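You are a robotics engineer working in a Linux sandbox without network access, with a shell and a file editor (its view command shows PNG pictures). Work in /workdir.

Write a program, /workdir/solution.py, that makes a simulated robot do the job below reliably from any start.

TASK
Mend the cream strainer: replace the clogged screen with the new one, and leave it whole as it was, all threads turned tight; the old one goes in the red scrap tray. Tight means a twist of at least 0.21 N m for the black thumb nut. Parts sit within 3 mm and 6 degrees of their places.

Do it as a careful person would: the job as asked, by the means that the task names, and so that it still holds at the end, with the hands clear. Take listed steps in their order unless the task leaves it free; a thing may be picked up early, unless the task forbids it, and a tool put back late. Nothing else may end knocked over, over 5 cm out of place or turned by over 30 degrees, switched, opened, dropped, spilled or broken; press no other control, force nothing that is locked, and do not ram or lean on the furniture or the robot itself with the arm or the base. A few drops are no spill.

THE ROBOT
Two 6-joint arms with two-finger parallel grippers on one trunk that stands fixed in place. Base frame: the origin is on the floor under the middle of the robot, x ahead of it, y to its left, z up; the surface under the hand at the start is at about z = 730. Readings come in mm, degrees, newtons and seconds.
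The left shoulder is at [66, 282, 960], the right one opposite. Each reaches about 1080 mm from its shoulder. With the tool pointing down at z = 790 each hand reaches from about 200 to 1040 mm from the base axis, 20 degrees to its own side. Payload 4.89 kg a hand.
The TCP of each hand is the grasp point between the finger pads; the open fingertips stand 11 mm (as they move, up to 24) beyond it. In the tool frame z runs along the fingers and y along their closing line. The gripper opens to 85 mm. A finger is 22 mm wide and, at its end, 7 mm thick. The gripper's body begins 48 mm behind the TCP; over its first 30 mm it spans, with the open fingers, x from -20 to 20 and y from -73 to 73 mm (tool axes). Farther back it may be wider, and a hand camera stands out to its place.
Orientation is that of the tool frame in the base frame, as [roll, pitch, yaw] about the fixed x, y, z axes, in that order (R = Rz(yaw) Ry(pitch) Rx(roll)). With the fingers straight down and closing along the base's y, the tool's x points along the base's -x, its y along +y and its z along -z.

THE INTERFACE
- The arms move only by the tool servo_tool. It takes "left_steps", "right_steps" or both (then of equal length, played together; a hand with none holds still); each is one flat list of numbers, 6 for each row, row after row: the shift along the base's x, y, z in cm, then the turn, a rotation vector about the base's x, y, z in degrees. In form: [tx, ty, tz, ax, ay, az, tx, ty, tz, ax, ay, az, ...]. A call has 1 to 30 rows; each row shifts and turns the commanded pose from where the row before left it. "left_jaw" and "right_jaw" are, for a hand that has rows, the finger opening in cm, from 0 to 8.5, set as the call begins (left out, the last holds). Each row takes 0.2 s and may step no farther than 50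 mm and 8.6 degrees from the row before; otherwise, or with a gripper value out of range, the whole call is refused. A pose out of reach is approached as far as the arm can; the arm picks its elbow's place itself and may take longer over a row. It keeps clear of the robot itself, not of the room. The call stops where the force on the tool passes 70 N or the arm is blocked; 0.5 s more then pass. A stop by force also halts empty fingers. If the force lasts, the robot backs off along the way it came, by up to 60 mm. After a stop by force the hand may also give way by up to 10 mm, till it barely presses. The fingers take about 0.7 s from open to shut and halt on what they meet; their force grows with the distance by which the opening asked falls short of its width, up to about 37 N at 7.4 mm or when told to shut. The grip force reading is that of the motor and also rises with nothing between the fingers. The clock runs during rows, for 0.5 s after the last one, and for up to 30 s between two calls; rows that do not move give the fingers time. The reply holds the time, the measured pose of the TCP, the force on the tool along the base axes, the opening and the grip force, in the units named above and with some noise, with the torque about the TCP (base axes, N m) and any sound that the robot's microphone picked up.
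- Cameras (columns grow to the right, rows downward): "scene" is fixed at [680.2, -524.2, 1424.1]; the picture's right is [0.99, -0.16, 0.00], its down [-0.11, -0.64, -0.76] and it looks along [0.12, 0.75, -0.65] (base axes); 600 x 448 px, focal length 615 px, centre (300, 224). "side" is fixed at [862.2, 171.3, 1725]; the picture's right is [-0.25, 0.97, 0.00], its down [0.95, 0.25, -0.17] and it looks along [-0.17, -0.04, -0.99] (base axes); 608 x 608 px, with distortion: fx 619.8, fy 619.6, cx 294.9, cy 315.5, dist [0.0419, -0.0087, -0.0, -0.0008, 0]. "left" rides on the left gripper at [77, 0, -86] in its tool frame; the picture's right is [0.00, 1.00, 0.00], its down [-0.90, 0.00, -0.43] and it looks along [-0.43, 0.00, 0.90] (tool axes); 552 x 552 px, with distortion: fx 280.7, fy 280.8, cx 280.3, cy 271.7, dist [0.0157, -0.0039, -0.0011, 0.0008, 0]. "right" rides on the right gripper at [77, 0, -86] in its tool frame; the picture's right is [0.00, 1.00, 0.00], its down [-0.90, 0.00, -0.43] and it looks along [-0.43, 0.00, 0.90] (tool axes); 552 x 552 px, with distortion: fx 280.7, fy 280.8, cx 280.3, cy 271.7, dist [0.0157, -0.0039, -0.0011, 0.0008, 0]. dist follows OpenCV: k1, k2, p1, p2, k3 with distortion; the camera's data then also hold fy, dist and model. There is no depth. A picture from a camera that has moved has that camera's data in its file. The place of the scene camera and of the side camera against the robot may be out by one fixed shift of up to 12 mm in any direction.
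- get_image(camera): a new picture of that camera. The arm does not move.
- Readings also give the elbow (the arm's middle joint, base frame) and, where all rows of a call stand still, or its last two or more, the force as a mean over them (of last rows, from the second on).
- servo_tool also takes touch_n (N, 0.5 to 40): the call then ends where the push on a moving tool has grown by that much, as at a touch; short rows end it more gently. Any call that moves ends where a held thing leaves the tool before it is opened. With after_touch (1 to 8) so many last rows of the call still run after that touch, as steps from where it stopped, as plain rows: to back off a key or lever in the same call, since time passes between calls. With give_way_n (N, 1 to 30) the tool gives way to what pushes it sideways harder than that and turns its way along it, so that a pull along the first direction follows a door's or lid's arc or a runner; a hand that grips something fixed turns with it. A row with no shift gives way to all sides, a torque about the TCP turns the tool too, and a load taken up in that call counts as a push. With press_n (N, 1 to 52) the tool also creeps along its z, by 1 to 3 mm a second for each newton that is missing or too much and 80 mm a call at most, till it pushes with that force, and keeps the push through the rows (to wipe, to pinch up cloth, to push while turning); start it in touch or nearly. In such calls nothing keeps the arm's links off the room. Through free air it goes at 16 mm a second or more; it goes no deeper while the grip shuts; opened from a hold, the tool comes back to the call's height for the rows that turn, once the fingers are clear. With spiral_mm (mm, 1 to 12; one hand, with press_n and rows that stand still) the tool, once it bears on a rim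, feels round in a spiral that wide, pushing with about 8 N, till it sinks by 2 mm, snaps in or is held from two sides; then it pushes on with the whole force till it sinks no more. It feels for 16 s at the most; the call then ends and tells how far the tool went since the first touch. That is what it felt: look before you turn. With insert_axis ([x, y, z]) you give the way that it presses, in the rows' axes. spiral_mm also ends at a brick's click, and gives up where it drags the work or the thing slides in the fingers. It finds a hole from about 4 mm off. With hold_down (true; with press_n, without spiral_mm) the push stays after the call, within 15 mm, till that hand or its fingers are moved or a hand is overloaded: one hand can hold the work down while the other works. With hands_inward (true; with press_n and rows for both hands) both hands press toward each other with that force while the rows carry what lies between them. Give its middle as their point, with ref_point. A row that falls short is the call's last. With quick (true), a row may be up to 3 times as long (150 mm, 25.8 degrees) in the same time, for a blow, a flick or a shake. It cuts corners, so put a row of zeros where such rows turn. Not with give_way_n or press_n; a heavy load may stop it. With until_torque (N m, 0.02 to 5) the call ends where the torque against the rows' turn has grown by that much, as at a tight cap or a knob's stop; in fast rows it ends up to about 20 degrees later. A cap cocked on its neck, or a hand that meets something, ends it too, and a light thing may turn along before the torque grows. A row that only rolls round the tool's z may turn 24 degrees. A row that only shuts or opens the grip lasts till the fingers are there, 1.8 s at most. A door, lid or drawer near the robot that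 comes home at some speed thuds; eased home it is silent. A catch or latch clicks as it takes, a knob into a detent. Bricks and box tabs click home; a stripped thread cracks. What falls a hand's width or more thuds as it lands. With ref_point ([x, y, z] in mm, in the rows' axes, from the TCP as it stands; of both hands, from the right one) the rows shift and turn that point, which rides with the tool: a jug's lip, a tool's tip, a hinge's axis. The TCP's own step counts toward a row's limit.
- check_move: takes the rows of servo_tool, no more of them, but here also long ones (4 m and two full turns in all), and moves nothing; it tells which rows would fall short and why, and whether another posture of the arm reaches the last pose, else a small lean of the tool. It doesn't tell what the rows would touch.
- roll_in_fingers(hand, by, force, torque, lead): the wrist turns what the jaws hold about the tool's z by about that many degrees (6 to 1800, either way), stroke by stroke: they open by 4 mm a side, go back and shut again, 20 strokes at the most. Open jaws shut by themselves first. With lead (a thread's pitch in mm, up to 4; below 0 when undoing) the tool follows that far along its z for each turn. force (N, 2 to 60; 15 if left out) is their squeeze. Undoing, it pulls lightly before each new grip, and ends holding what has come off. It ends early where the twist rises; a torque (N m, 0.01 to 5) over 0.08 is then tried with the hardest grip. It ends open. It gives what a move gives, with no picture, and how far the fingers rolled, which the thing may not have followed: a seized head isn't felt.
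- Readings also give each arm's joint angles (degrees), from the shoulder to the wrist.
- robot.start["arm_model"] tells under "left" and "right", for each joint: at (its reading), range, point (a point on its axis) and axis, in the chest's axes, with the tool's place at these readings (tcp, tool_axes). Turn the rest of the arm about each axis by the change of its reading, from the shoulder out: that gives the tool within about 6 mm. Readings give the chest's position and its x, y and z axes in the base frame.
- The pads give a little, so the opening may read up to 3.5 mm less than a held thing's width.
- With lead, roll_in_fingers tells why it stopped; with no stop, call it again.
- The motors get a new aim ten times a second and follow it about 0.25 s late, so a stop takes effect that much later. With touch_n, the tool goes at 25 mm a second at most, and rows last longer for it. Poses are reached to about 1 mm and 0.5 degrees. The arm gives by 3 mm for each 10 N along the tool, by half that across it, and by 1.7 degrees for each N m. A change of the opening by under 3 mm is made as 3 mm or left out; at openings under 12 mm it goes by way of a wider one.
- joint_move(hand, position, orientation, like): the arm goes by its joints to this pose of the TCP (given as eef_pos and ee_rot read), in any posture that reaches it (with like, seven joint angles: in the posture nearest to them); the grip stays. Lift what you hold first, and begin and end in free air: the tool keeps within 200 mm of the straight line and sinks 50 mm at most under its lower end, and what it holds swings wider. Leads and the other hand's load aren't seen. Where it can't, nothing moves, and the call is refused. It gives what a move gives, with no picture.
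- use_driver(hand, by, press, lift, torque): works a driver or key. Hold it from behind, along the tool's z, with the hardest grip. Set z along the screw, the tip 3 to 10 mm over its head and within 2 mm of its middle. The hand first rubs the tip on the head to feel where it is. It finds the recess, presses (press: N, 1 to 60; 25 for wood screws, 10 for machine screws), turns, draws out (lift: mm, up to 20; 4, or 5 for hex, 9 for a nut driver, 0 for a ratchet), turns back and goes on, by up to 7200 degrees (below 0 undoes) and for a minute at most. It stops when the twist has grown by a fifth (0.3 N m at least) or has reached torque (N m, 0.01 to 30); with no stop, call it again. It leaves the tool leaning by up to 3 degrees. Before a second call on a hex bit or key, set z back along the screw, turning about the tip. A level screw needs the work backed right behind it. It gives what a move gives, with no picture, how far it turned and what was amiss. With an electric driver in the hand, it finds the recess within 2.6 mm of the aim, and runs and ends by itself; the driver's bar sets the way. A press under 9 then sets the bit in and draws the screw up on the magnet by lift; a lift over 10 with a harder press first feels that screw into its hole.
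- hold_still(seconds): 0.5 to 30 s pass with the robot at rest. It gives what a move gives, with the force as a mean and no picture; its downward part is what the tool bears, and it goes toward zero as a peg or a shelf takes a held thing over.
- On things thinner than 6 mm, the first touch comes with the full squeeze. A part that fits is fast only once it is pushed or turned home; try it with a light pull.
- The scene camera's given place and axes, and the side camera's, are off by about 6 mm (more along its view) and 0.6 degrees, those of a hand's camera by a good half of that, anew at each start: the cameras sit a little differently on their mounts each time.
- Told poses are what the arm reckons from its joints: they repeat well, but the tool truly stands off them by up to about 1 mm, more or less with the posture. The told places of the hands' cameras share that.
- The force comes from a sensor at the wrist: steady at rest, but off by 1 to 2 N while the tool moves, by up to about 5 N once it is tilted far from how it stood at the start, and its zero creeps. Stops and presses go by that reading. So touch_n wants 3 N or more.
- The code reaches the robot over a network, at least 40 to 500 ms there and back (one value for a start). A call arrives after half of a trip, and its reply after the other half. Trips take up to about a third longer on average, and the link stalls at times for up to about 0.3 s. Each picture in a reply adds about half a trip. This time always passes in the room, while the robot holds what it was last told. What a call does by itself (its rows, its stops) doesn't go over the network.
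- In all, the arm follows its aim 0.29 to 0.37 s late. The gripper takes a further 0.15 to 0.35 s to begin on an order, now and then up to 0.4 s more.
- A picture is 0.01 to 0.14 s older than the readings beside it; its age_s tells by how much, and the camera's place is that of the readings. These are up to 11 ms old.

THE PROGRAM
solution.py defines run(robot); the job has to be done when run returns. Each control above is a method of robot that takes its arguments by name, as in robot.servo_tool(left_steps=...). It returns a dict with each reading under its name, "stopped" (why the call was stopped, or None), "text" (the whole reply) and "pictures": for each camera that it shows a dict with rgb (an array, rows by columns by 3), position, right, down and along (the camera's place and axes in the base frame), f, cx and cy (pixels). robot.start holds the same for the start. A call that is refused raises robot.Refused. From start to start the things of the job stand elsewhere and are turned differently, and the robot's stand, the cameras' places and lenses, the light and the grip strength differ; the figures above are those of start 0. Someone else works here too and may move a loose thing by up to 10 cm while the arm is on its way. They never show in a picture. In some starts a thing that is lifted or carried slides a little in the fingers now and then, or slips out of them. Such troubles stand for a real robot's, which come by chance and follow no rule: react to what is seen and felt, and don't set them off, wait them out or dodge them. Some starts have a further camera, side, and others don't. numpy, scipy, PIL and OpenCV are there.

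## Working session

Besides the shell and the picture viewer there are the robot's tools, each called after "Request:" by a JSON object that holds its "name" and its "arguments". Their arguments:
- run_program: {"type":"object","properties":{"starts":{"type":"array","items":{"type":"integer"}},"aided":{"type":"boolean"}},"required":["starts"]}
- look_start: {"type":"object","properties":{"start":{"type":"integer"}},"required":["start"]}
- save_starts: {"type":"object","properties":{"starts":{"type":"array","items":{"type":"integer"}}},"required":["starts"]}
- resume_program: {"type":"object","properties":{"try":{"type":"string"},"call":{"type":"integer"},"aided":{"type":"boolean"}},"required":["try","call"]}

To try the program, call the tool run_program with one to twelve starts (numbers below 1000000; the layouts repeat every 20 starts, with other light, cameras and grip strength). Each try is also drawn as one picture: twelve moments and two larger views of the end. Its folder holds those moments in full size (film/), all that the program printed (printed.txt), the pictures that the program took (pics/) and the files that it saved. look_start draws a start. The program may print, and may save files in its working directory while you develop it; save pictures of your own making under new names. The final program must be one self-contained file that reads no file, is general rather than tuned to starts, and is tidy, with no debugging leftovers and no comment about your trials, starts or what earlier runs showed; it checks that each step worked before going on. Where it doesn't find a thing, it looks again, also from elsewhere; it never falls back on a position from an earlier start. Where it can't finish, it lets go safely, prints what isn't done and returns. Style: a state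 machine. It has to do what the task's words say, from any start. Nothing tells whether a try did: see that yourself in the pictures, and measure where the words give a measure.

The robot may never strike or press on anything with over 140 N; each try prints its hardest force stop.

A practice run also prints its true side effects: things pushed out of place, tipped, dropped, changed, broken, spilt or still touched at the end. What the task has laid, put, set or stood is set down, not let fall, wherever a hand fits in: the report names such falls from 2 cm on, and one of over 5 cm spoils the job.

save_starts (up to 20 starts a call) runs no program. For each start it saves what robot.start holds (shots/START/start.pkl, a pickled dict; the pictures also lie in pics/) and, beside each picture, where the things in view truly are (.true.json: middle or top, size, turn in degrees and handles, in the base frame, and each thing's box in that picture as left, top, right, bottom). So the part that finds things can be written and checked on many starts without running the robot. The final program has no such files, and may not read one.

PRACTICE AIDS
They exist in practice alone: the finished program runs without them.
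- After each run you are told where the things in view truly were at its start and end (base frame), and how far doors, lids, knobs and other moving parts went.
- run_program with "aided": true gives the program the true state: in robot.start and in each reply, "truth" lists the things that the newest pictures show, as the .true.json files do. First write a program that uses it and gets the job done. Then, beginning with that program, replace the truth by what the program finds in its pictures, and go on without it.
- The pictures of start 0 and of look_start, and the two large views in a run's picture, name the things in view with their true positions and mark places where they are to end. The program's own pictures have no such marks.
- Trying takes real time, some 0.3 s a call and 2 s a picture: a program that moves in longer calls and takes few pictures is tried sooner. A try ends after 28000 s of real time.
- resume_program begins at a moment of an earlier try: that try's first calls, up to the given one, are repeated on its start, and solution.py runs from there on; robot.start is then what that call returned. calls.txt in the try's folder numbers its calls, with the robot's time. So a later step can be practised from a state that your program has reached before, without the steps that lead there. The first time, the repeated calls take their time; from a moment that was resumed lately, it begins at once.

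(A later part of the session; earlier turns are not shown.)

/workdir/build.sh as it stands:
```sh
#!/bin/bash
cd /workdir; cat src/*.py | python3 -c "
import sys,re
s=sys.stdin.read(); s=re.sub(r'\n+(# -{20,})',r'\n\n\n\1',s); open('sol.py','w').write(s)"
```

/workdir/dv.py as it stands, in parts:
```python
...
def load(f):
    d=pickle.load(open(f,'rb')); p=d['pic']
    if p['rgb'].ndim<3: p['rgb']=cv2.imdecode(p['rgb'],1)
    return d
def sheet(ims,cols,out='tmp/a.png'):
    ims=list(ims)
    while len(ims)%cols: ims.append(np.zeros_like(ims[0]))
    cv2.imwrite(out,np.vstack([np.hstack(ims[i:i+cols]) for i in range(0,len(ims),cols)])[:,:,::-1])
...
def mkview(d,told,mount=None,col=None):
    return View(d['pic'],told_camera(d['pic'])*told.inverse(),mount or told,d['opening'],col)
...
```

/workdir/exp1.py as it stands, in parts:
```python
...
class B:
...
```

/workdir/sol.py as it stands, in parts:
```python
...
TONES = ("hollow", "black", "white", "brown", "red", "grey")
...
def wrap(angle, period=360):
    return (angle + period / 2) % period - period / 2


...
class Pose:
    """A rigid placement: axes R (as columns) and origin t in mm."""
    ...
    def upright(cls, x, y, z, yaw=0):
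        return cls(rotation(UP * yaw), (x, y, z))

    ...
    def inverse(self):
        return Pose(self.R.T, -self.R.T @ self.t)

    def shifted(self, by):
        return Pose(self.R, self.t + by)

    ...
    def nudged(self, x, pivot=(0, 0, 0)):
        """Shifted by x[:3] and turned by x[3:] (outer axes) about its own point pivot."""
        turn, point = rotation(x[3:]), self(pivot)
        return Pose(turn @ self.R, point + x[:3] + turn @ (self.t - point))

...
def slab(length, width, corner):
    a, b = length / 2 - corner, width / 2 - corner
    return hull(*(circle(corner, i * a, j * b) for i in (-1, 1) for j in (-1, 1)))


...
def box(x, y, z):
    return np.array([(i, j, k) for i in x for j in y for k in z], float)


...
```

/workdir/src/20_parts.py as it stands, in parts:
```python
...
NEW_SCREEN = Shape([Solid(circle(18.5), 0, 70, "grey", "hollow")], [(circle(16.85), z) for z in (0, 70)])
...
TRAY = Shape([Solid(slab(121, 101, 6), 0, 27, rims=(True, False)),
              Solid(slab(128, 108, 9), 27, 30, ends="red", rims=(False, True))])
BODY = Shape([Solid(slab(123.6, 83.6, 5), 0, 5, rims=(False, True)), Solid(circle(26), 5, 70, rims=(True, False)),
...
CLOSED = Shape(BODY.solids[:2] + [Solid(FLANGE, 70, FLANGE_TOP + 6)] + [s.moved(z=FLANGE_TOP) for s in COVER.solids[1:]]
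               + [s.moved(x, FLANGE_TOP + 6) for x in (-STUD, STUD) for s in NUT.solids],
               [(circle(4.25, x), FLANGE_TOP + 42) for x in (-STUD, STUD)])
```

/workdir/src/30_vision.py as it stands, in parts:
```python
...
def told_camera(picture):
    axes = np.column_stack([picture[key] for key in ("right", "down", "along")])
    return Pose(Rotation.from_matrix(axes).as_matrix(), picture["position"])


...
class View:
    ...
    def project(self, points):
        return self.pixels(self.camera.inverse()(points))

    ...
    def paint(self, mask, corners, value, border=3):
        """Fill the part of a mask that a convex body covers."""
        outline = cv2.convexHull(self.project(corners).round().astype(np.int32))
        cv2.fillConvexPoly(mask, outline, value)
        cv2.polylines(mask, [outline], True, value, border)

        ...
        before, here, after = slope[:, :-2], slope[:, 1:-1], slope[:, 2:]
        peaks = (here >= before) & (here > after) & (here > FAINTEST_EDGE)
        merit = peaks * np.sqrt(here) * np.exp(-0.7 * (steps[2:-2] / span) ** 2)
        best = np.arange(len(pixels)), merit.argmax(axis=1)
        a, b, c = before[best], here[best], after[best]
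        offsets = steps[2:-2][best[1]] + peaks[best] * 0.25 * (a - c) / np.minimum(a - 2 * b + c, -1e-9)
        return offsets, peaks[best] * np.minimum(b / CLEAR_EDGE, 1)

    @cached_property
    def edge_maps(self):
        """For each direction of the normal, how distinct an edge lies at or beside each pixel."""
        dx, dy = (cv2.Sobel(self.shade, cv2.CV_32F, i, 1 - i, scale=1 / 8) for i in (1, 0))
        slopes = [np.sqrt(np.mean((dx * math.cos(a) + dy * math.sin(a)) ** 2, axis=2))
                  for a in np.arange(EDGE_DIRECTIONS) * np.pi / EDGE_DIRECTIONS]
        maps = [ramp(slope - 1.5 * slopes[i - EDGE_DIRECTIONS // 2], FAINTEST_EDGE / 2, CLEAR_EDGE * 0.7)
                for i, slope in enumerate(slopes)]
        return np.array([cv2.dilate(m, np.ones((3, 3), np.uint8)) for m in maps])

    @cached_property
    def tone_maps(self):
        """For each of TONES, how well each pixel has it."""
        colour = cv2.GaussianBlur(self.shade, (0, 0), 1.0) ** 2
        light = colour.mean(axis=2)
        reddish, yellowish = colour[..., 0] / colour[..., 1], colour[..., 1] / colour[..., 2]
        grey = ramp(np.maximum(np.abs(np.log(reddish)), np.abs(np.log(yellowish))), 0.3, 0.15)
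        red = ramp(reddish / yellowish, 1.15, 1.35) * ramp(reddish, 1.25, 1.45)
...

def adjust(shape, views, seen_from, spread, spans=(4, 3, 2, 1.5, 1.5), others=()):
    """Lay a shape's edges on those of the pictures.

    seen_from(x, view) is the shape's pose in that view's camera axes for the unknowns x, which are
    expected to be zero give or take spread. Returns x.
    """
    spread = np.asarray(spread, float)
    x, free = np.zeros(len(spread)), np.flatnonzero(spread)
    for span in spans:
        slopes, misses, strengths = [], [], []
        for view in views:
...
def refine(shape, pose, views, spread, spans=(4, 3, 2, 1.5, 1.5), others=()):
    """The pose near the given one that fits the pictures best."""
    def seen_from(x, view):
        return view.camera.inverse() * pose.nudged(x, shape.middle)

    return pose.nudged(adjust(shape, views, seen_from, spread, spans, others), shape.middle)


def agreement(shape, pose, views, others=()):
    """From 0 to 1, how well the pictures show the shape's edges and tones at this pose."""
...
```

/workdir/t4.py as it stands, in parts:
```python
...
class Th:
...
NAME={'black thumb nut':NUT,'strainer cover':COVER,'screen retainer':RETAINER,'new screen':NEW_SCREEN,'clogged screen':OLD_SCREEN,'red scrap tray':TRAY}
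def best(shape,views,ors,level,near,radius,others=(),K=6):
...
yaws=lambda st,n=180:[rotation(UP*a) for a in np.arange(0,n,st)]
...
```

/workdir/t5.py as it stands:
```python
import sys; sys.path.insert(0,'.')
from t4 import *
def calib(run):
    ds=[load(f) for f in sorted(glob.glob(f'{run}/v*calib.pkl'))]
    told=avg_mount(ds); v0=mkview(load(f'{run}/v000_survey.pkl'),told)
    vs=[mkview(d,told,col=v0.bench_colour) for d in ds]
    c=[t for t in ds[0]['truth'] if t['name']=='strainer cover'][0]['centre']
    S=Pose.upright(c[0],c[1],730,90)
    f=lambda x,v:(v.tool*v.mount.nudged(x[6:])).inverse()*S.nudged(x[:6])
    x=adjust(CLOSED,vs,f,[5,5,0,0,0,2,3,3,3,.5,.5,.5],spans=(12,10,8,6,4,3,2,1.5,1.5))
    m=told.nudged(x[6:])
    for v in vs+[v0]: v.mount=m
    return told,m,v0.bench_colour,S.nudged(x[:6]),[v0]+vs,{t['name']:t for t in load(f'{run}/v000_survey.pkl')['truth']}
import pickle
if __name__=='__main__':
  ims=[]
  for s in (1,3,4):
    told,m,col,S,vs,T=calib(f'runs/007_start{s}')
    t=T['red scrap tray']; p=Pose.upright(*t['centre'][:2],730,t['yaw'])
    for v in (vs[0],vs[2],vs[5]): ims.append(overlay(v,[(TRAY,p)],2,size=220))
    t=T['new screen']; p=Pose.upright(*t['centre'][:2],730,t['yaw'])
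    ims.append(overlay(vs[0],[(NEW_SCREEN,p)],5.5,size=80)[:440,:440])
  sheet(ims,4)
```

```bash
cd /workdir && cat > src/35_bench.py <<'E'


class Bench:
    """The bench's height and its bare area. Whatever else stands on it is an obstacle that may lean away."""

    CELL, HALF = 3.0, 170

    def __init__(self, views, strainer, known):
        self.z = strainer.t[2]
        self.corner = strainer.t[:2] - self.CELL * self.HALF
        cells = np.moveaxis(np.mgrid[0:2 * self.HALF, 0:2 * self.HALF], 0, -1)
        grid = np.dstack([self.corner + self.CELL * cells, np.full(cells.shape[:2], self.z)])
        disc = cv2.getStructuringElement(cv2.MORPH_ELLIPSE, (15, 15))
        bare = np.zeros(cells.shape[:2], bool)
        for view in views:
            plain = view.plain.copy()
            for thing in known:
                for solid in thing.shape.solids:
                    view.paint(plain, thing.pose(solid.corners), 1, 15)
            seen = (plain & view.open)[view.cells(view.project(grid))]
            areas = ndimage.label(cv2.morphologyEx(seen, cv2.MORPH_OPEN, disc))[0]
            bare |= (areas > 0) & (areas == areas[self.HALF, self.HALF])
        self.room = self.CELL * (ndimage.distance_transform_edt(bare) - ndimage.distance_transform_edt(~bare))

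    def margin(self, points):
        """How far points lie inside the bare area."""
        cells = np.clip(np.rint((points[..., :2] - self.corner) / self.CELL).astype(int), 0, 2 * self.HALF - 1)
        return self.room[cells[..., 0], cells[..., 1]]

    def distance(self, points):
        return self.margin(points) + 0.6 * np.maximum(points[..., 2] - self.z - 15, 0)
E
python3 - <<'E'
s=open('/workdir/src/30_vision.py').read()
s=s.replace('''

def adjust(''','''
    @cached_property
    def plain(self):
        """The pixels that look like bare bench."""
        smooth = cv2.GaussianBlur(self.shade.mean(axis=2), (0, 0), 1.0)
        slope = np.hypot(*(cv2.Sobel(smooth, cv2.CV_32F, i, 1 - i, scale=1 / 8) for i in (1, 0)))
        return ((slope < 0.012) & (smooth > 0.55) & (self.tone_maps[TONES.index("grey")] > 0.7)).astype(np.uint8)


def adjust(''')
open('/workdir/src/30_vision.py','w').write(s)
s=open('/workdir/src/20_parts.py').read()
s=s.replace('''ends="red", rims=(False, True))])''','''ends="red", rims=(False, True))],
             [(slab(122, 102, 6), 30)])''')
open('/workdir/src/20_parts.py','w').write(s)
E
./build.sh; cat > tmp/m.py <<'E'
import sys; sys.path.insert(0,'.')
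from t5 import *
ims=[]
for s in range(6):
    told,m,col,S,vs,T=calib(f'runs/007_start{s}')
    t=T['red scrap tray']; pt=Pose.upright(*t['centre'][:2],730,t['yaw']); t=T['new screen']; pn=Pose.upright(*t['centre'][:2],730,t['yaw'])
    o=best(TRAY,[vs[0],vs[4],vs[5]],yaws(6),730,pt.t,60,[Th(CLOSED,S)]); print((o[0][2].t-pt.t).round(1),round(wrap(o[0][2].yaw-pt.yaw,180),1),[round(e[0],2) for e in o])
    t0=time.time(); B=Bench(vs,S,[Th(CLOSED,S),Th(TRAY,pt),Th(NEW_SCREEN,pn)]); print(time.time()-t0)
    v=vs[0]; g=np.moveaxis(np.mgrid[0:340,0:340],0,-1); grid=np.dstack([B.corner+3*g,np.full((340,340),730)])
    im=v.rgb[v.cells(v.project(grid))].astype('uint8').copy()
    im=cv2.resize(im,None,fx=1.7,fy=1.7); cs,_=cv2.findContours(cv2.resize((B.room>0).astype('uint8'),None,fx=1.7,fy=1.7,interpolation=0),cv2.RETR_LIST,1); cv2.drawContours(im,cs,-1,(0,255,0),1)
    ims.append(im[40:500])
sheet(ims,3)
E
python3 tmp/m.py
```

```text
[-1.3  1.7  0. ] 0.0 [np.float64(0.7), np.float64(0.32), np.float64(0.3), np.float64(0.26), np.float64(0.18), np.float64(0.13)]
0.250471830368042
[1.  1.6 0. ] 0.3 [np.float64(0.66), np.float64(0.39), np.float64(0.26), np.float64(0.19), np.float64(0.15), np.float64(0.14)]
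0.20045924186706543
[1.  1.4 0. ] 0.3 [np.float64(0.75), np.float64(0.45), np.float64(0.4), np.float64(0.26), np.float64(0.24), np.float64(0.2)]
0.2094266414642334
[ 0.5 -0.5  0. ] -2.3 [np.float64(0.63), np.float64(0.41), np.float64(0.37), np.float64(0.16), np.float64(0.15), np.float64(0.11)]
0.21672606468200684
[-0.6  1.4  0. ] 0.2 [np.float64(0.69), np.float64(0.41), np.float64(0.22), np.float64(0.21), np.float64(0.15), np.float64(0.1)]
0.20382475852966309
[-1.1  0.6  0. ] -0.3 [np.float64(0.7), np.float64(0.47), np.float64(0.46), np.float64(0.36), np.float64(0.32), np.float64(0.31)]
0.18916893005371094
```

View /workdir/tmp/a.png

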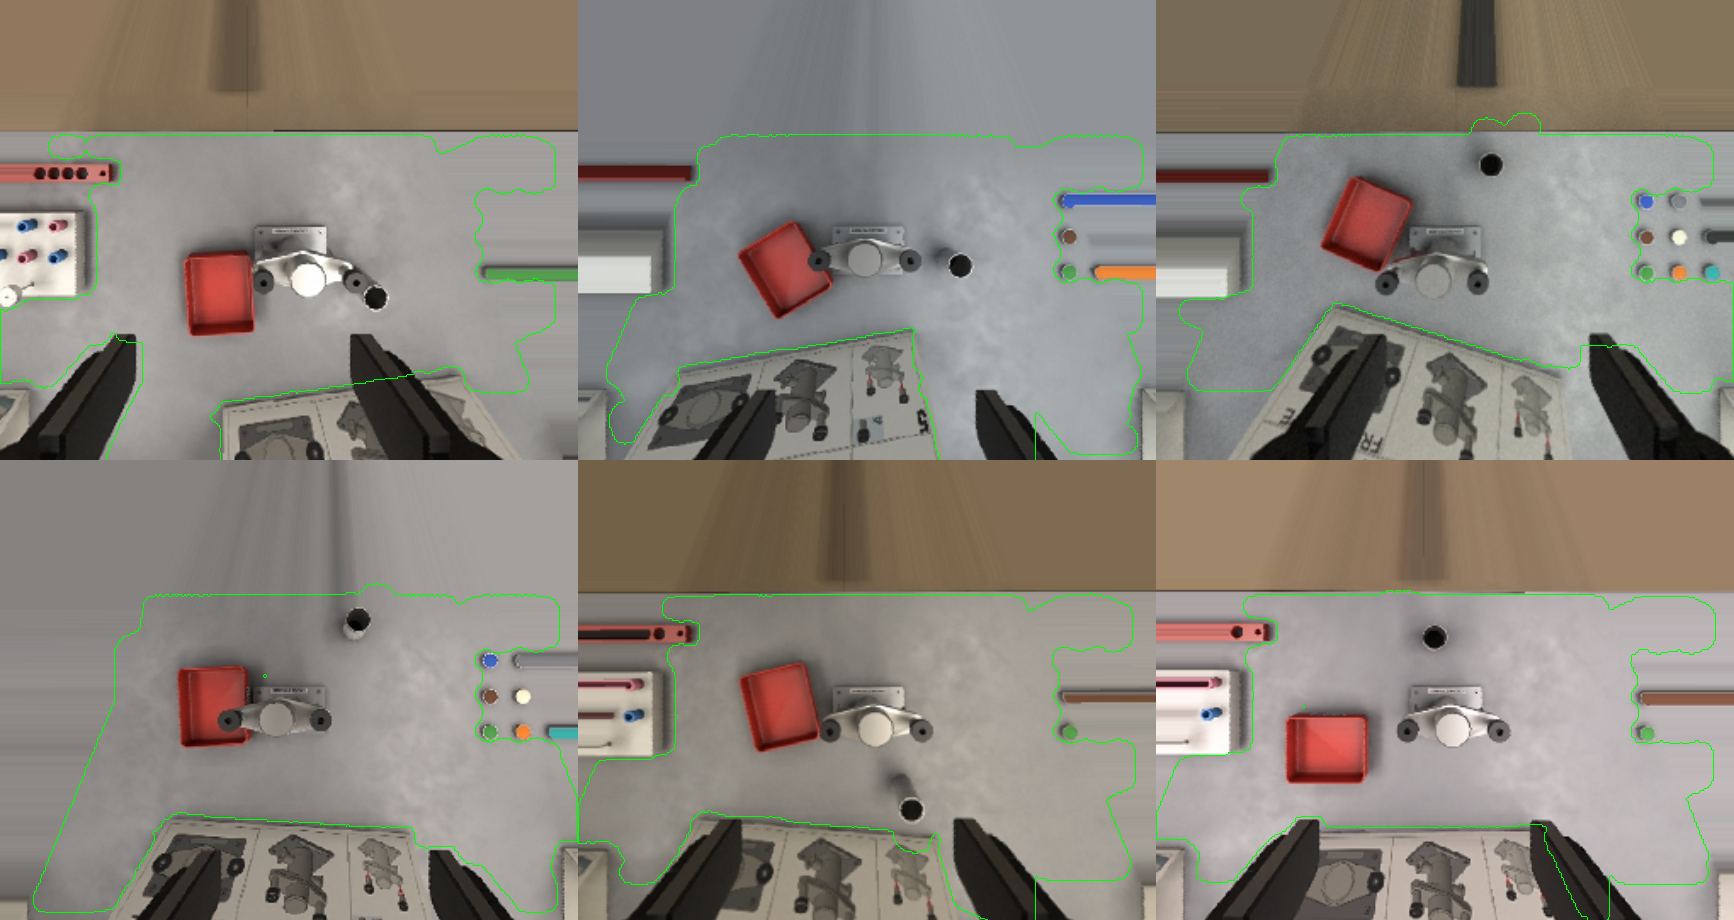

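```bash
cd /workdir && grep -ho "stop [A-Za-z].*" runs/00[2-8]*/printed.txt | sed 's/[0-9.]\+/N/g' | sort | uniq -c | sort -rn | head -20; cat > tmp/m.py <<'E'
import sys; sys.path.insert(0,'.')
from t5 import *
for s in (2,3):
    run=f'runs/007_start{s}'; told,m,col,S,vs,T=calib(run)
    for f in sorted(glob.glob(run+'/v*.pkl')):
        d=load(f)
        if d['hand']!='left' or d['tag'] in('survey','calib','dropped','tray'): continue
        v=mkview(d,told,m,col)
        c=[t for t in d['truth'] if t['name'] in NAME and np.linalg.norm(np.array(t['centre'][:2])-d['pos'][:2])<6]
        if not c: continue
        t=max(c,key=lambda t:t['centre'][2]); sh=NAME[t['name']]
        p=Pose.upright(*t['centre'][:2],t['centre'][2]-sh.height/2,t['yaw'])
        held=d['tag'].startswith('held')
        if s==2 and held and 'carry' not in d['tag']: continue
        oth=[Th(BODY,S)]
        p0=Pose(p.R,(*d['pos'][:2],p.t[2])).shifted(np.array([1,-1,0]))
        if held:
            h0=v.tool.inverse()*Pose(p.R,(*d['pos'][:2],p.t[2])); piv=h0.inverse().t+np.array([0,0,-12])
            x=adjust(sh,[v],lambda x,v:v.mount.inverse()*h0.nudged(x,piv),[1.5,.5,1.5,.3,2,2 if sh is COVER else 0],(6,4,3,2,1.5,1.5),oth)
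            q=v.tool*h0.nudged(x,piv); e=v.tool.R.T@(q(sh.middle)-t['centre']); ef=v.tool.R.T@(q.t-p.t)
        else:
            q=refine(sh,p0,[v],[3,3,0,0,0,3 if sh is COVER else 0],(8,6,4,3,2,1.5,1.5),oth); e=ef=v.tool.R.T@(q.t-p.t)
        print(s,f[-22:-4].split('/')[-1],t['name'][-8:],'mid',e.round(1),'foot',ef[:2].round(1),'tilt %.1f/%s'%(q.tilt,t['tilt']),'dyaw %.1f'%wrap(q.yaw-t['yaw'],180) if sh is COVER else '','agr %.2f'%agreement(sh,q,[v],oth))
E
python3 tmp/m.py
```

```text
    614 stop None
     29 stop stopped in row N (left hand): the force on the tool changed by as much as was asked; the commanded pose now lies on the row's line, as far along as the tool got
      5 stop stopped in row N (left hand): the held thing left the tool; the commanded pose is now the measured one
      2 stop the twist at the wrist rose to the torque asked for
      2 stop stopped in row N (left hand): the force on the tool passed its limit at N N (the readings are from after the stop); the commanded pose is now the measured one
      2 stop it has come off its thread and is still held
      1 stop the grip shut on nothing
      1 stop stopped in row N (right hand): the held thing left the tool; the commanded pose is now the measured one
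      1 stop stopped in row N (right hand): the force on the tool changed by as much as was asked; the commanded pose now lies on the row's line, as far along as the tool got
2 v008_held_carry humb nut mid [-1.6 -0.3  1.1] foot [-1.5 -0.3] tilt 0.2/0  agr 0.92
2 v012_held_carry humb nut mid [-2.1 -0.1  1.6] foot [-1.9 -0.1] tilt 0.8/0  agr 0.98
2 v014_above er cover mid [ 0.4 -0.1  0. ] foot [ 0.4 -0.1] tilt 0.0/0 dyaw 0.1 agr 0.86
2 v015_at er cover mid [ 0.4 -0.2 -0. ] foot [ 0.4 -0.2] tilt 0.0/0 dyaw 0.3 agr 0.85
2 v018_held_carry er cover mid [-0.9 -0.7  0.3] foot [-0.8 -0.7] tilt 0.3/1 dyaw 0.5 agr 0.82
2 v020_above retainer mid [ 1.1 -0.  -0. ] foot [ 1.1 -0. ] tilt 0.0/0  agr 0.73
2 v021_at retainer mid [ 1.4 -0.3  0. ] foot [ 1.4 -0.3] tilt 0.0/0  agr 0.57
2 v024_held_carry retainer mid [-1.6 -0.2  0.9] foot [-1.2 -0.2] tilt 1.8/1  agr 0.59
3 v006_held_grip humb nut mid [-0.6  0.5  1. ] foot [-0.4  0.5] tilt 0.9/0  agr 0.96
3 v007_held_lift humb nut mid [-1.1  0.4  1.2] foot [-0.9  0.5] tilt 0.6/0  agr 0.95
3 v008_held_carry humb nut mid [-1.   0.2  0.9] foot [-0.6  0.2] tilt 1.2/0  agr 0.92
3 v009_held_down humb nut mid [-0.9 -0.2  0.9] foot [-0.5 -0.2] tilt 1.2/0  agr 0.86
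3 v010_held_grip humb nut mid [-0.3  0.   0.7] foot [-0.1  0.1] tilt 0.9/0  agr 0.92
3 v011_held_lift humb nut mid [-0.3  0.2  1.1] foot [-0.1  0.2] tilt 0.6/0  agr 0.94
3 v012_held_carry humb nut mid [-0.7 -0.3  1.3] foot [-0.7 -0.3] tilt 0.2/0  agr 0.95
3 v013_held_down humb nut mid [-1.  -0.3  1.2] foot [-0.7 -0.3] tilt 0.8/0  agr 0.80
3 v014_above er cover mid [-0.  0. -0.] foot [-0.  0.] tilt 0.0/0 dyaw 0.1 agr 0.91
3 v015_at er cover mid [-0.3  0.  -0. ] foot [-0.3  0. ] tilt 0.0/0 dyaw 0.2 agr 0.91
3 v016_held_grip er cover mid [-0.3 -0.3 -0. ] foot [-0.2 -0.3] tilt 0.2/0 dyaw 0.2 agr 0.87
3 v017_held_lift er cover mid [-0.3 -0.2 -0. ] foot [-0.3 -0.2] tilt 0.2/0 dyaw 0.2 agr 0.87
3 v018_held_carry er cover mid [-0.5  0.2  0.5] foot [-0.4  0.2] tilt 0.2/0 dyaw 0.2 agr 0.86
3 v019_held_down er cover mid [-0.3 -0.4  0.1] foot [-0.3 -0.4] tilt 0.2/0 dyaw -0.4 agr 0.84
3 v020_above retainer mid [0.7 0.  0. ] foot [0.7 0. ] tilt 0.0/0  agr 0.79
3 v021_at retainer mid [1.2 0.  0. ] foot [1.2 0. ] tilt 0.0/0  agr 0.61
3 v022_held_grip retainer mid [-0.8 -0.1  2.2] foot [-0.8 -0.1] tilt 0.2/0  agr 0.48
3 v023_held_lift retainer mid [ 0.1 -0.3  1.5] foot [ 0.  -0.3] tilt 0.4/0  agr 0.57
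3 v024_held_carry retainer mid [-1.2  0.6  1.2] foot [-0.8  0.6] tilt 2.4/0  agr 0.60
3 v025_held_down retainer mid [-0.1  0.3  1.3] foot [-0.3  0.3] tilt 0.7/0  agr 0.50
3 v034_above w screen mid [ 0.  -0.5  0. ] foot [ 0.  -0.5] tilt 0.0/0  agr 0.74
3 v035_at w screen mid [ 0.  -0.4  0. ] foot [ 0.  -0.4] tilt 0.0/0  agr 0.83
3 v036_held_grip w screen mid [-0.7  0.1  2.1] foot [-0.5 -0.1] tilt 0.5/0  agr 0.93
3 v037_held_lift w screen mid [-1.2  0.2  2.1] foot [-1.2  0.2] tilt 0.1/0  agr 0.89
3 v038_held_carry w screen mid [-0.3  0.1  1.1] foot [-0.3  0.1] tilt 0.1/0  agr 0.84
3 v039_held_over w screen mid [-0.7  0.2  1.6] foot [-0.7  0.2] tilt 0.1/0  agr 0.86
3 v040_held_in w screen mid [-0.3  0.1  1.5] foot [0.  0.1] tilt 0.5/0  agr 0.67
3 v041_above retainer mid [-0.3  0.1  0. ] foot [-0.3  0.1] tilt 0.0/0  agr 0.88
3 v042_at retainer mid [-0.1  0.1  0. ] foot [-0.1  0.1] tilt 0.0/0  agr 0.70
3 v043_held_grip retainer mid [-0.9 -0.1  1.9] foot [-1.2 -0.1] tilt 1.6/0  agr 0.61
3 v044_held_lift retainer mid [-1.2 -0.1  1.6] foot [-0.8 -0.1] tilt 2.2/0  agr 0.81
3 v045_held_carry retainer mid [-0.5  0.3  0.8] foot [-0.7  0.3] tilt 1.0/0  agr 0.58
3 v046_held_over retainer mid [-0.1  0.3  0.8] foot [-0.1  0.3] tilt 0.3/0  agr 0.61
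3 v047_held_in retainer mid [-0.6 -0.   2.2] foot [-0.7 -0. ] tilt 0.4/0  agr 0.51
3 v048_above er cover mid [-0.3 -0.4  0. ] foot [-0.3 -0.4] tilt 0.0/0 dyaw -0.3 agr 0.93
3 v049_at er cover mid [-0.2 -0.3  0. ] foot [-0.2 -0.3] tilt 0.0/0 dyaw -0.5 agr 0.83
3 v050_held_grip er cover mid [-0.3  0.5  0.2] foot [-0.3  0.5] tilt 0.2/0 dyaw -0.4 agr 0.83
3 v051_held_lift er cover mid [0.3 0.5 0.2] foot [0.4 0.5] tilt 0.2/0 dyaw 0.7 agr 0.86
3 v052_held_carry er cover mid [ 0.2 -0.  -0.4] foot [ 0.2 -0. ] tilt 0.1/0 dyaw -0.3 agr 0.88
3 v053_held_over er cover mid [ 0.2 -0.2  0.3] foot [ 0.1 -0.3] tilt 0.3/1 dyaw -0.3 agr 0.87
3 v054_held_in retainer mid [-0.4 -0.1 -1. ] foot [-0.2 -0.1] tilt 0.7/0  agr 0.16
3 v055_above humb nut mid [-0.4 -0.3  0. ] foot [-0.4 -0.3] tilt 0.0/0  agr 0.96
3 v056_at humb nut mid [-0.6 -0.4 -0. ] foot [-0.6 -0.4] tilt 0.0/0  agr 0.86
3 v057_held_grip humb nut mid [-1.  -0.1  0.9] foot [-0.6 -0.2] tilt 1.1/1  agr 0.90
3 v058_held_lift humb nut mid [-0.8 -0.1  0.9] foot [-0.5 -0.2] tilt 1.1/1  agr 0.92
3 v059_held_over humb nut mid [-0.5  0.3  1.5] foot [-0.5  0.2] tilt 0.4/2  agr 0.89
3 v060_held_in humb nut mid [-0.7  0.   0.8] foot [-0.5  0. ] tilt 0.7/0  agr 0.92
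3 v061_held_started humb nut mid [-1.1  0.1  1. ] foot [-0.9  0.1] tilt 0.7/0  agr 0.92
3 v062_held_tight humb nut mid [-0.6 -0.2  1. ] foot [-0.3 -0.2] tilt 1.0/0  agr 0.94
3 v063_above humb nut mid [-0.6 -0.4 -0. ] foot [-0.6 -0.4] tilt 0.0/0  agr 0.93
3 v064_at humb nut mid [-0.7 -0.2 -0. ] foot [-0.7 -0.2] tilt 0.0/0  agr 0.79
3 v065_held_grip humb nut mid [-0.3  0.5  0.9] foot [-0.1  0.5] tilt 0.7/0  agr 0.81
3 v066_held_lift humb nut mid [-1.3  0.5  1.5] foot [-1.   0.5] tilt 0.7/0  agr 0.96
3 v067_held_over humb nut mid [ 0.1 -0.   1.4] foot [ 0.5 -0.1] tilt 1.2/0  agr 0.94
3 v068_held_in humb nut mid [-0.8 -0.   0.8] foot [-0.7 -0. ] tilt 0.5/0  agr 0.91
3 v069_held_started humb nut mid [-1.1  0.1  0.8] foot [-0.9  0.1] tilt 0.5/0  agr 0.89
3 v070_held_tight humb nut mid [-0.4 -0.1  1. ] foot [-0. -0.] tilt 1.3/0  agr 0.84
```

```bash
cd /workdir && grep -ho "stop.*" runs/008*/printed.txt | sed 's/[0-9.]\+/N/g' | cut -c1-220| sort | uniq -c | sort -rn | head; cat solution.py | sed -n 1,200p | tail -45; grep -h "HELD" runs/007_start*/printed.txt | awk '{$1="";print}' | grep -v "tilt 0 " | head -30; tail -30 runs/008*/printed.txt | cut -c1-200
```

```text
        if s.last['stopped'] and 'left the tool' in s.last['stopped']: raise Slip()
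    def move(s,p=None,R=None,jaw=None,step=40,still=0,**kw):
        p0=s.pos(); R0=s.rot()
        p=p0 if p is None else np.array(p,float); R=R0 if R is None else R
        d=p-p0; rv=(R*R0.inv()).as_rotvec(degrees=True)
        n=max(1,math.ceil(np.linalg.norm(d)/step),math.ceil(np.linalg.norm(rv)/8))
        s.rows([list(d/n/10)+list(rv/n)]*n+[[0]*6]*still,jaw,**kw)
    def jaw(s,w): s.rows([[0]*6],w,'jaw')
    def spin(s,a,jaw=None,stepa=22,**kw):
        n=math.ceil(abs(a)/stepa); z=-s.rot().as_matrix()[:,2]
        s.rows([[0,0,0]+list(z*a/n)]*n,jaw,'spin',**kw)
    def look(s,tag):
        r=s.r.get_image(camera=s.h)
        tr=r['truth']['things'] if isinstance(r['truth'],dict) else r['truth']
        p=dict(r['pictures'][s.h]); p['rgb']=cv2.imencode('.png',p['rgb'])[1]
        pickle.dump(dict(pic=p,truth=tr,tag=tag,hand=s.h,pos=s.pos(),rot=s.g('ee_rot'),opening=s.g('opening')),open(f'v{s.n:03d}_{tag}.pkl','wb')); s.n+=1
        return tr
    def find(s,name,near,tag):
        ts=[t for t in s.look(tag) if t['name']==name]
        if not ts: return None
        return min(ts,key=lambda t:np.linalg.norm(np.array(t['centre'][:2])-near[:2]))

def run(robot):
    b=B(robot); log=open('log.txt','w')
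    b.show=lambda tag='':None
    b.move([680,20,1060],down(0))
    T={t['name']:t for t in b.look('survey')}
    S=np.array(T['strainer cover']['centre']); S[2]=0
    def rec(tag,pic=True):
        y=b.find('black thumb nut',b.pos(),'x')['yaw'] if pic else None
        print(tag,'j7',b.g('joint angles')[-1],'Mz',b.g('moment')[2],'Fz',b.g('force')[2],'z',b.pos()[2],'nut',y,(b.last['stopped'] or '')[:70],[l for l in b.last['text'].split('\n') if 'sound' in l or 'crack' in l],file=log,flush=True)
    b.move(S+[0,58,900],down(0),jaw=42); b.move(S+[0,58,853],down(0),step=15,still=2); rec('open')
    b.jaw(0); rec('grip')
    for k in range(4): b.rows([[0,0,0,0,0,1]]*2+[[0]*6]*2); rec('undo')
    b.spin(60); rec('undo')
    for k in range(16): b.rows([[0,0,0,0,0,-2]]*(6 if k<4 else 2)+[[0]*6]*2); rec('do',k%2)
    b.spin(100); rec('undo')
    b.spin(-200,until_torque=0.1); rec('fast')
    b.spin(100); rec('undo')
    b.rows([[0,0,0,0,0,-5]]*30,until_torque=0.15); rec('mid')
    b.rows([[0]*6]*3); rec('rest',False)
    for tq in (.25,.35,.45,.6,.8):
        b.jaw(40); b.jaw(0); rec('regrip',False)
        b.rows([[0,0,0,0,0,-1]]*30,until_torque=tq); rec('slow%s'%tq)
    b.jaw(45); b.move(S+[0,58,900])
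 grip black thumb nut [ -0.5 0.1 -21.7] yaw -11.0 tilt 1 t 0.0
 lift black thumb nut [ -0.7 0.2 -21.9] yaw -11.0 tilt 1 t 1.3
 carry strainer cover [ -0.2 -0.7 -17.9] yaw -90.0 tilt 1 t 3.6
 carry screen retainer [ -0.3 -1.1 -26.2] yaw -90.0 tilt 1 t 3.5
 over strainer cover [ -0.3 0.6 -18.4] yaw -90.0 tilt 1 t 5.6
 grip black thumb nut [ 0.4 -0.1 -21.4] yaw -148.0 tilt 1 t 0.0
 lift black thumb nut [ 0.7 0. -20.9] yaw -148.0 tilt 1 t 2.2
 over black thumb nut [ -0.2 1.2 -20.8] yaw -12.0 tilt 2 t 7.4
```

```bash
cd /workdir && tail -16 runs/008*/log.txt | cut -c1-200; grep -h "HELD" runs/007_start*/printed.txt | awk '{print $3,$4,$5}' | sort | uniq -c; grep -n -B3 -A3 "left the tool" runs/00[2-7]*/printed.txt | cut -c1-260 | head -60
```

```text
do j7 -7.4 Mz 0.22 Fz 0.1 z 852.8 nut -102.0  []
undo j7 92.0 Mz -0.03 Fz 0.1 z 853.4 nut -3.0  []
fast j7 -2.3 Mz -0.18 Fz 0.1 z 853.0 nut -96.0 stopped in row 7 (left hand): the torque grew by the amount asked; the []
undo j7 100.6 Mz -0.04 Fz 0.6 z 853.3 nut 6.0  []
mid j7 -0.1 Mz -0.17 Fz 0.0 z 853.0 nut -95.0 stopped in row 22 (left hand): the torque grew by the amount asked; th []
rest j7 0.3 Mz 0.03 Fz 0.4 z 852.9 nut None  []
regrip j7 0.3 Mz 0.09 Fz 0.1 z 853.0 nut None  []
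slow0.25 j7 -4.5 Mz -0.03 Fz -0.1 z 852.9 nut -99.0 stopped in row 6 (left hand): the torque grew by the amount asked; the []
regrip j7 -4.4 Mz 0.14 Fz 0.0 z 853.0 nut None  []
slow0.35 j7 -12.7 Mz 0.05 Fz -0.1 z 852.9 nut -106.0 stopped in row 10 (left hand): the torque grew by the amount asked; th []
regrip j7 -12.6 Mz 0.16 Fz -0.1 z 853.0 nut None  []
slow0.45 j7 -17.0 Mz -0.23 Fz 0.3 z 852.9 nut -109.0 stopped in row 7 (left hand): the torque grew by the amount asked; the []
regrip j7 -16.3 Mz -0.03 Fz 1.2 z 853.0 nut None  []
slow0.6 j7 -19.7 Mz -0.06 Fz 0.2 z 853.0 nut -111.0 stopped in row 5 (left hand): the torque grew by the amount asked; the []
regrip j7 -19.5 Mz 0.1 Fz 0.1 z 853.1 nut None  []
slow0.8 j7 -48.5 Mz 0.4 Fz -0.1 z 852.9 nut -113.0  []
     38 black thumb nut
      6 clogged screen [
      5 new screen [
     13 screen retainer [
     13 strainer cover [
runs/006_start12/printed.txt-1-move left t 598.1 [585.1, 96.3, 915.3] [-179.7, -0.3, -135.1] F [1.6, 0.1, 0.4] M [-0.03, 0.22, -0.01] open 52.5 0.0 j7 63.9 stop None
runs/006_start12/printed.txt-2-move left t 601.1 [584.8, 96.3, 809.7] [179.9, 0.1, -135.0] F [1.7, -0.2, 0.1] M [0.03, 0.24, 0.0] open 52.5 0.0 j7 64.2 stop None
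runs/006_start12/printed.txt-3-move left t 603.9 [584.8, 96.3, 809.9] [179.9, 0.1, -135.0] F [1.4, -0.1, -0.1] M [0.02, 0.19, 0.0] open 36.9 45.3 j7 64.2 stop None
runs/006_start12/printed.txt:4:move left t 606.0 [584.9, 96.5, 915.0] [179.9, 0.1, -135.0] F [0.0, 0.6, -0.9] M [-0.11, 0.01, -0.01] open 26.1 0.0 j7 64.2 stop stopped in row 6 (left hand): the held thing left the tool; the commanded pose is now the measured o
runs/006_start12/printed.txt-5-move left t 608.1 [650.5, 4.6, 915.3] [180.0, 0.1, -89.9] F [-0.5, -0.2, 0.3] M [0.01, -0.05, -0.01] open 30.0 0.1 j7 114.6 stop None
runs/006_start12/printed.txt-6-move left t 609.7 [650.0, 5.6, 894.9] [-180.0, 0.1, -89.8] F [1.2, -0.1, -0.3] M [0.0, 0.18, 0.0] open 30.0 0.1 j7 114.6 stop None
runs/006_start12/printed.txt-7-move left t 615.9 [650.5, 5.5, 831.4] [180.0, 0.1, -90.3] F [0.6, -0.2, 0.8] M [0.02, 0.08, 0.02] open 30.0 0.1 j7 114.1 stop stopped in row 28 (left hand): the force on the tool changed by as much as was asked; the commanded pos
--
runs/007_start0/printed.txt-31-pull left t 82.9 [750.1, 162.5, 857.4] [-180.0, -0.1, -30.0] F [0.6, -2.7, -1.6] M [-0.05, -0.03, 0.02] open 27.1 36.7 j7 160.0 stop None
runs/007_start0/printed.txt-32-STROKES 4
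runs/007_start0/printed.txt-33-HELD grip black thumb nut [ -0.1   0.5 -21.4] yaw 110.0 tilt 0 t 0.0
runs/007_start0/printed.txt:34:move left t 85.2 [749.9, 162.8, 903.3] [-179.9, -0.1, -30.2] F [0.0, -0.4, 0.4] M [0.05, 0.0, 0.02] open 15.1 0.1 j7 159.7 stop stopped in row 3 (left hand): the held thing left the tool; the commanded pose is now the measured on
runs/007_start0/printed.txt-35-EVENT slip-out of black thumb nut at [749.9 162.8 903.3] t since lift 2.299999999999997
runs/007_start0/printed.txt-36-move left t 93.8 [750.3, 163.0, 950.6] [180.0, 0.0, 179.9] F [0.4, 0.1, -0.4] M [0.0, 0.04, -0.01] open 85.2 0.2 j7 9.9 stop None
runs/007_start0/printed.txt-37-EVENT lies {'name': 'black thumb nut', 'centre': [750.0, 163.0, 836.0], 'size': [28.0, 28.0, 36.0], 'yaw': 106.0, 'tilt': 0, 'foot_top_z': [818.0, 854.0]}
--
runs/007_start1/printed.txt-87-HELD grip black thumb nut [ -0.1  -0.1 -22.2] yaw 109.0 tilt 0 t 0.0
runs/007_start1/printed.txt-88-move left t 207.0 [648.9, -51.2, 876.6] [179.8, 0.5, -48.5] F [-3.4, 3.3, 5.5] M [0.08, 0.01, -0.01] open 26.8 41.1 j7 159.9 stop stopped in row 3 (left hand): the force on the tool passed its limit at 75 N (the readings are from
runs/007_start1/printed.txt-89-HELD lift black thumb nut [  1.1  -1.8 -40.6] yaw 116.0 tilt 0 t 2.4
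runs/007_start1/printed.txt:90:spin left t 210.3 [650.7, -51.8, 879.6] [180.0, 0.4, -178.2] F [0.0, -0.3, 0.1] M [0.03, 0.01, 0.01] open 14.8 0.1 j7 30.2 stop stopped in row 6 (left hand): the held thing left the tool; the commanded pose is now the measured on
runs/007_start1/printed.txt-91-EVENT slip-out of black thumb nut at [650.7 -51.8 879.6] t since lift 5.700000000000017
runs/007_start1/printed.txt-92-move left t 216.4 [650.4, -51.4, 949.1] [179.8, -0.3, 179.9] F [-0.5, -0.5, 0.4] M [0.06, -0.08, -0.01] open 85.1 0.1 j7 28.3 stop None
runs/007_start1/printed.txt-93-EVENT lies {'name': 'black thumb nut', 'centre': [650.0, -53.0, 836.0], 'size': [28.0, 28.0, 36.0], 'yaw': -9.0, 'tilt': 0, 'foot_top_z': [818.0, 854.0]}
--
runs/007_start2/printed.txt-147-HELD grip clogged screen [ -0.2   0.2 -45.2] yaw -90.0 tilt 0 t 0.0
runs/007_start2/printed.txt-148-move right t 285.6 [750.5, -45.2, 915.2] [-179.8, 0.1, -90.2] F [0.3, -0.7, -1.5] M [0.11, 0.05, 0.01] open 36.9 45.8 j7 -71.2 stop None
runs/007_start2/printed.txt-149-HELD lift clogged screen [ -0.5   0.2 -45.2] yaw -90.0 tilt 0 t 2.0
runs/007_start2/printed.txt:150:move right t 287.5 [726.7, -100.7, 914.8] [-179.8, 0.2, -129.4] F [0.1, -0.2, -0.3] M [0.02, 0.03, 0.02] open 30.0 0.0 j7 -35.4 stop stopped in row 6 (right hand): the held thing left the tool; the commanded pose is now the meas
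runs/007_start2/printed.txt-151-EVENT slip-out of clogged screen at [ 726.7 -100.7  914.8] t since lift 3.8999999999999773
runs/007_start2/printed.txt-152-move right t 293.3 [726.9, -100.4, 949.7] [180.0, -0.2, 180.0] F [0.6, -0.5, -0.6] M [0.06, 0.08, 0.0] open 85.1 0.1 j7 15.1 stop None
runs/007_start2/printed.txt-153-EVENT lies {'name': 'clogged screen', 'centre': [827.0, -192.0, 749.0], 'size': [37.0, 37.0, 70.0], 'yaw': -23.0, 'tilt': 90, 'foot_top_z': [724.0, 773.0]}
--
runs/007_start4/printed.txt-19-pull left t 52.6 [700.1, 112.5, 855.4] [180.0, -0.5, -34.4] F [0.3, -4.1, -1.7] M [0.02, -0.07, -0.01] open 26.8 44.2 j7 160.3 stop None
runs/007_start4/printed.txt-20-STROKES 2
runs/007_start4/printed.txt-21-HELD grip black thumb nut [ -0.1   0.5 -21.4] yaw -170.0 tilt 0 t 0.0
runs/007_start4/printed.txt:22:move left t 54.6 [700.5, 113.4, 902.7] [-179.9, -0.5, -34.6] F [0.3, -0.1, 0.8] M [-0.01, 0.03, 0.02] open 15.2 0.0 j7 160.1 stop stopped in row 3 (left hand): the held thing left the tool; the commanded pose is now the measured 
runs/007_start4/printed.txt-23-EVENT slip-out of black thumb nut at [700.5 113.4 902.7] t since lift 2.0
runs/007_start4/printed.txt-24-move left t 63.1 [700.9, 113.2, 949.8] [179.9, 0.1, -180.0] F [-0.3, -0.1, 0.0] M [0.0, -0.06, 0.02] open 85.2 0.0 j7 14.8 stop None
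runs/007_start4/printed.txt-25-EVENT lies {'name': 'black thumb nut', 'centre': [700.0, 113.0, 834.0], 'size': [28.0, 28.0, 36.0], 'yaw': -169.0, 'tilt': 0, 'foot_top_z': [816.0, 852.0]}
--
runs/007_start5/printed.txt-28-move left t 65.9 [698.8, 113.5, 864.4] [-180.0, -0.2, -34.5] F [2.6, 0.2, -6.6] M [0.1, -0.03, -0.02] open 26.6 46.9 j7 160.2 stop stopped in row 3 (left hand): the force on the tool passed its limit at 70 N (the readings are fro
runs/007_start5/printed.txt-29-HELD lift black thumb nut [  1.2  -0.5 -29.4] yaw 161.0 tilt 0 t 1.5
runs/007_start5/printed.txt-30-spin left t 68.1 [701.2, 113.2, 863.8] [-179.8, 0.5, -164.6] F [10.8, -2.7, -4.2] M [0.06, -0.23, 0.03] open 26.6 46.7 j7 30.1 stop None
runs/007_start5/printed.txt:31:move left t 69.6 [785.9, 65.8, 893.2] [179.9, -0.3, -177.2] F [-0.7, -0.5, -0.2] M [0.06, -0.1, -0.01] open 14.8 0.1 j7 19.3 stop stopped in row 4 (left hand): the held thing left the tool; the commanded pose is now the measured 
runs/007_start5/printed.txt-32-EVENT slip-out of black thumb nut at [785.9  65.8 893.2] t since lift 5.199999999999989
runs/007_start5/printed.txt-33-move left t 75.1 [786.2, 65.9, 950.0] [-180.0, -0.1, -180.0] F [0.4, -0.8, 0.0] M [0.12, 0.06, -0.01] open 85.1 0.0 j7 16.4 stop None
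runs/007_start5/printed.txt-34-EVENT lies {'name': 'black thumb nut', 'centre': [700.0, 113.0, 835.0], 'size': [28.0, 28.0, 36.0], 'yaw': -42.0, 'tilt': 0, 'foot_top_z': [817.0, 853.0]}
```

```bash
cd /workdir && cat > tmp/m.py <<'E'
import sys; sys.path.insert(0,'.')
from dv import *
ims=[]
for s in range(20):
    d=pickle.load(open(f'shots/{s}/start.pkl','rb')); p=d['pictures']['scene']; cam=told_camera(p).inverse()
    for h in ('left','right'):
        T=Pose(Rotation.from_euler('xyz',d[h+'_ee_rot'],degrees=True).as_matrix(),d[h+'_eef_pos'])
        pr=lambda P:(lambda c:c[:,:2]/c[:,2:]*p['f']+(p['cx'],p['cy']))(cam(T(P)))
        u=pr(np.array([[40.,0,-70]]))[0]
        if 120<u[0]<480 and 120<u[1]<330 and len(ims)<8:
            im=cv2.resize((255*(p['rgb']/255)**.6).astype('uint8'),None,fx=2,fy=2,interpolation=cv2.INTER_CUBIC)
            for B in (box((62,100),(-24,24),(-118,-76)),box((-38,38),(-38,38),(-140,-78))):
                cv2.polylines(im,[cv2.convexHull((pr(B)*2).astype('int32'))],True,(0,255,0),1)
            x,y=(u*2).astype(int); ims.append(im[y-230:y+230,x-230:x+230])
    print(s,d['left_eef_pos'],d['right_eef_pos'],d['left_ee_rot'],list(d['pictures']))
sheet(ims,4)
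E
python3 tmp/m.py
```

```text
0 [646.6, 310.1, 1068.0] [632.6, -136.3, 1027.8] [-180.0, 0.0, -180.0] ['scene', 'right', 'left', 'side']
1 [509.0, 235.3, 1125.8] [575.8, -309.0, 1099.2] [-180.0, 0.1, 179.9] ['scene', 'right', 'left', 'side']
2 [603.7, 236.3, 1046.4] [533.9, -278.9, 1090.9] [180.0, 0.0, 180.0] ['scene', 'right', 'left', 'side']
3 [651.5, 244.3, 1033.8] [649.4, -413.4, 1029.8] [-180.0, 0.0, -180.0] ['scene', 'right', 'left', 'side']
4 [660.8, 309.9, 1061.7] [538.5, -154.6, 1058.5] [180.0, 0.0, -180.0] ['scene', 'right', 'left', 'side']
5 [524.3, 198.1, 1129.7] [514.3, -221.1, 1133.5] [180.0, 0.0, 179.9] ['scene', 'right', 'left', 'side']
6 [517.9, 215.1, 1125.3] [571.2, -203.6, 1043.4] [180.0, 0.0, 180.0] ['scene', 'right', 'left', 'side']
7 [521.8, 203.1, 1111.5] [572.5, -328.1, 1046.0] [-180.0, 0.0, 179.9] ['scene', 'right', 'left', 'side']
8 [531.8, 177.1, 1080.9] [523.1, -201.1, 1048.7] [180.0, 0.0, 180.0] ['scene', 'right', 'left', 'side']
9 [577.2, 207.4, 1129.1] [576.9, -198.7, 1067.5] [-180.0, 0.0, -180.0] ['scene', 'right', 'left', 'side']
10 [517.7, 214.3, 1131.6] [688.0, -284.0, 1028.7] [-180.0, 0.0, 180.0] ['scene', 'right', 'left', 'side']
11 [558.4, 203.6, 1103.4] [522.9, -202.9, 1093.1] [-179.9, 0.1, 180.0] ['scene', 'right', 'left', 'side']
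12 [509.1, 234.3, 1094.8] [611.2, -251.6, 1121.4] [-180.0, 0.0, 180.0] ['scene', 'right', 'left', 'side']
13 [615.7, 264.3, 1125.3] [485.0, -281.0, 1100.3] [-179.9, 0.0, 180.0] ['scene', 'right', 'left', 'side']
14 [528.6, 306.7, 1058.0] [533.4, -172.7, 1132.6] [-179.9, 0.0, 180.0] ['scene', 'right', 'left', 'side']
15 [594.8, 277.0, 1077.6] [619.5, -229.2, 1095.3] [-179.9, 0.0, 179.9] ['scene', 'right', 'left', 'side']
16 [552.1, 288.2, 1082.8] [526.6, -191.0, 1094.6] [180.0, 0.0, 180.0] ['scene', 'right', 'left', 'side']
17 [498.0, 358.9, 1036.9] [545.7, -127.2, 1047.7] [-179.9, -0.1, 180.0] ['scene', 'right', 'left', 'side']
18 [509.3, 236.1, 1051.4] [580.8, -280.6, 1101.4] [-180.0, 0.1, 179.9] ['scene', 'right', 'left', 'side']
19 [648.9, 397.5, 1088.9] [640.5, -271.8, 1049.3] [-180.0, 0.0, 179.9] ['scene', 'right', 'left', 'side']
```

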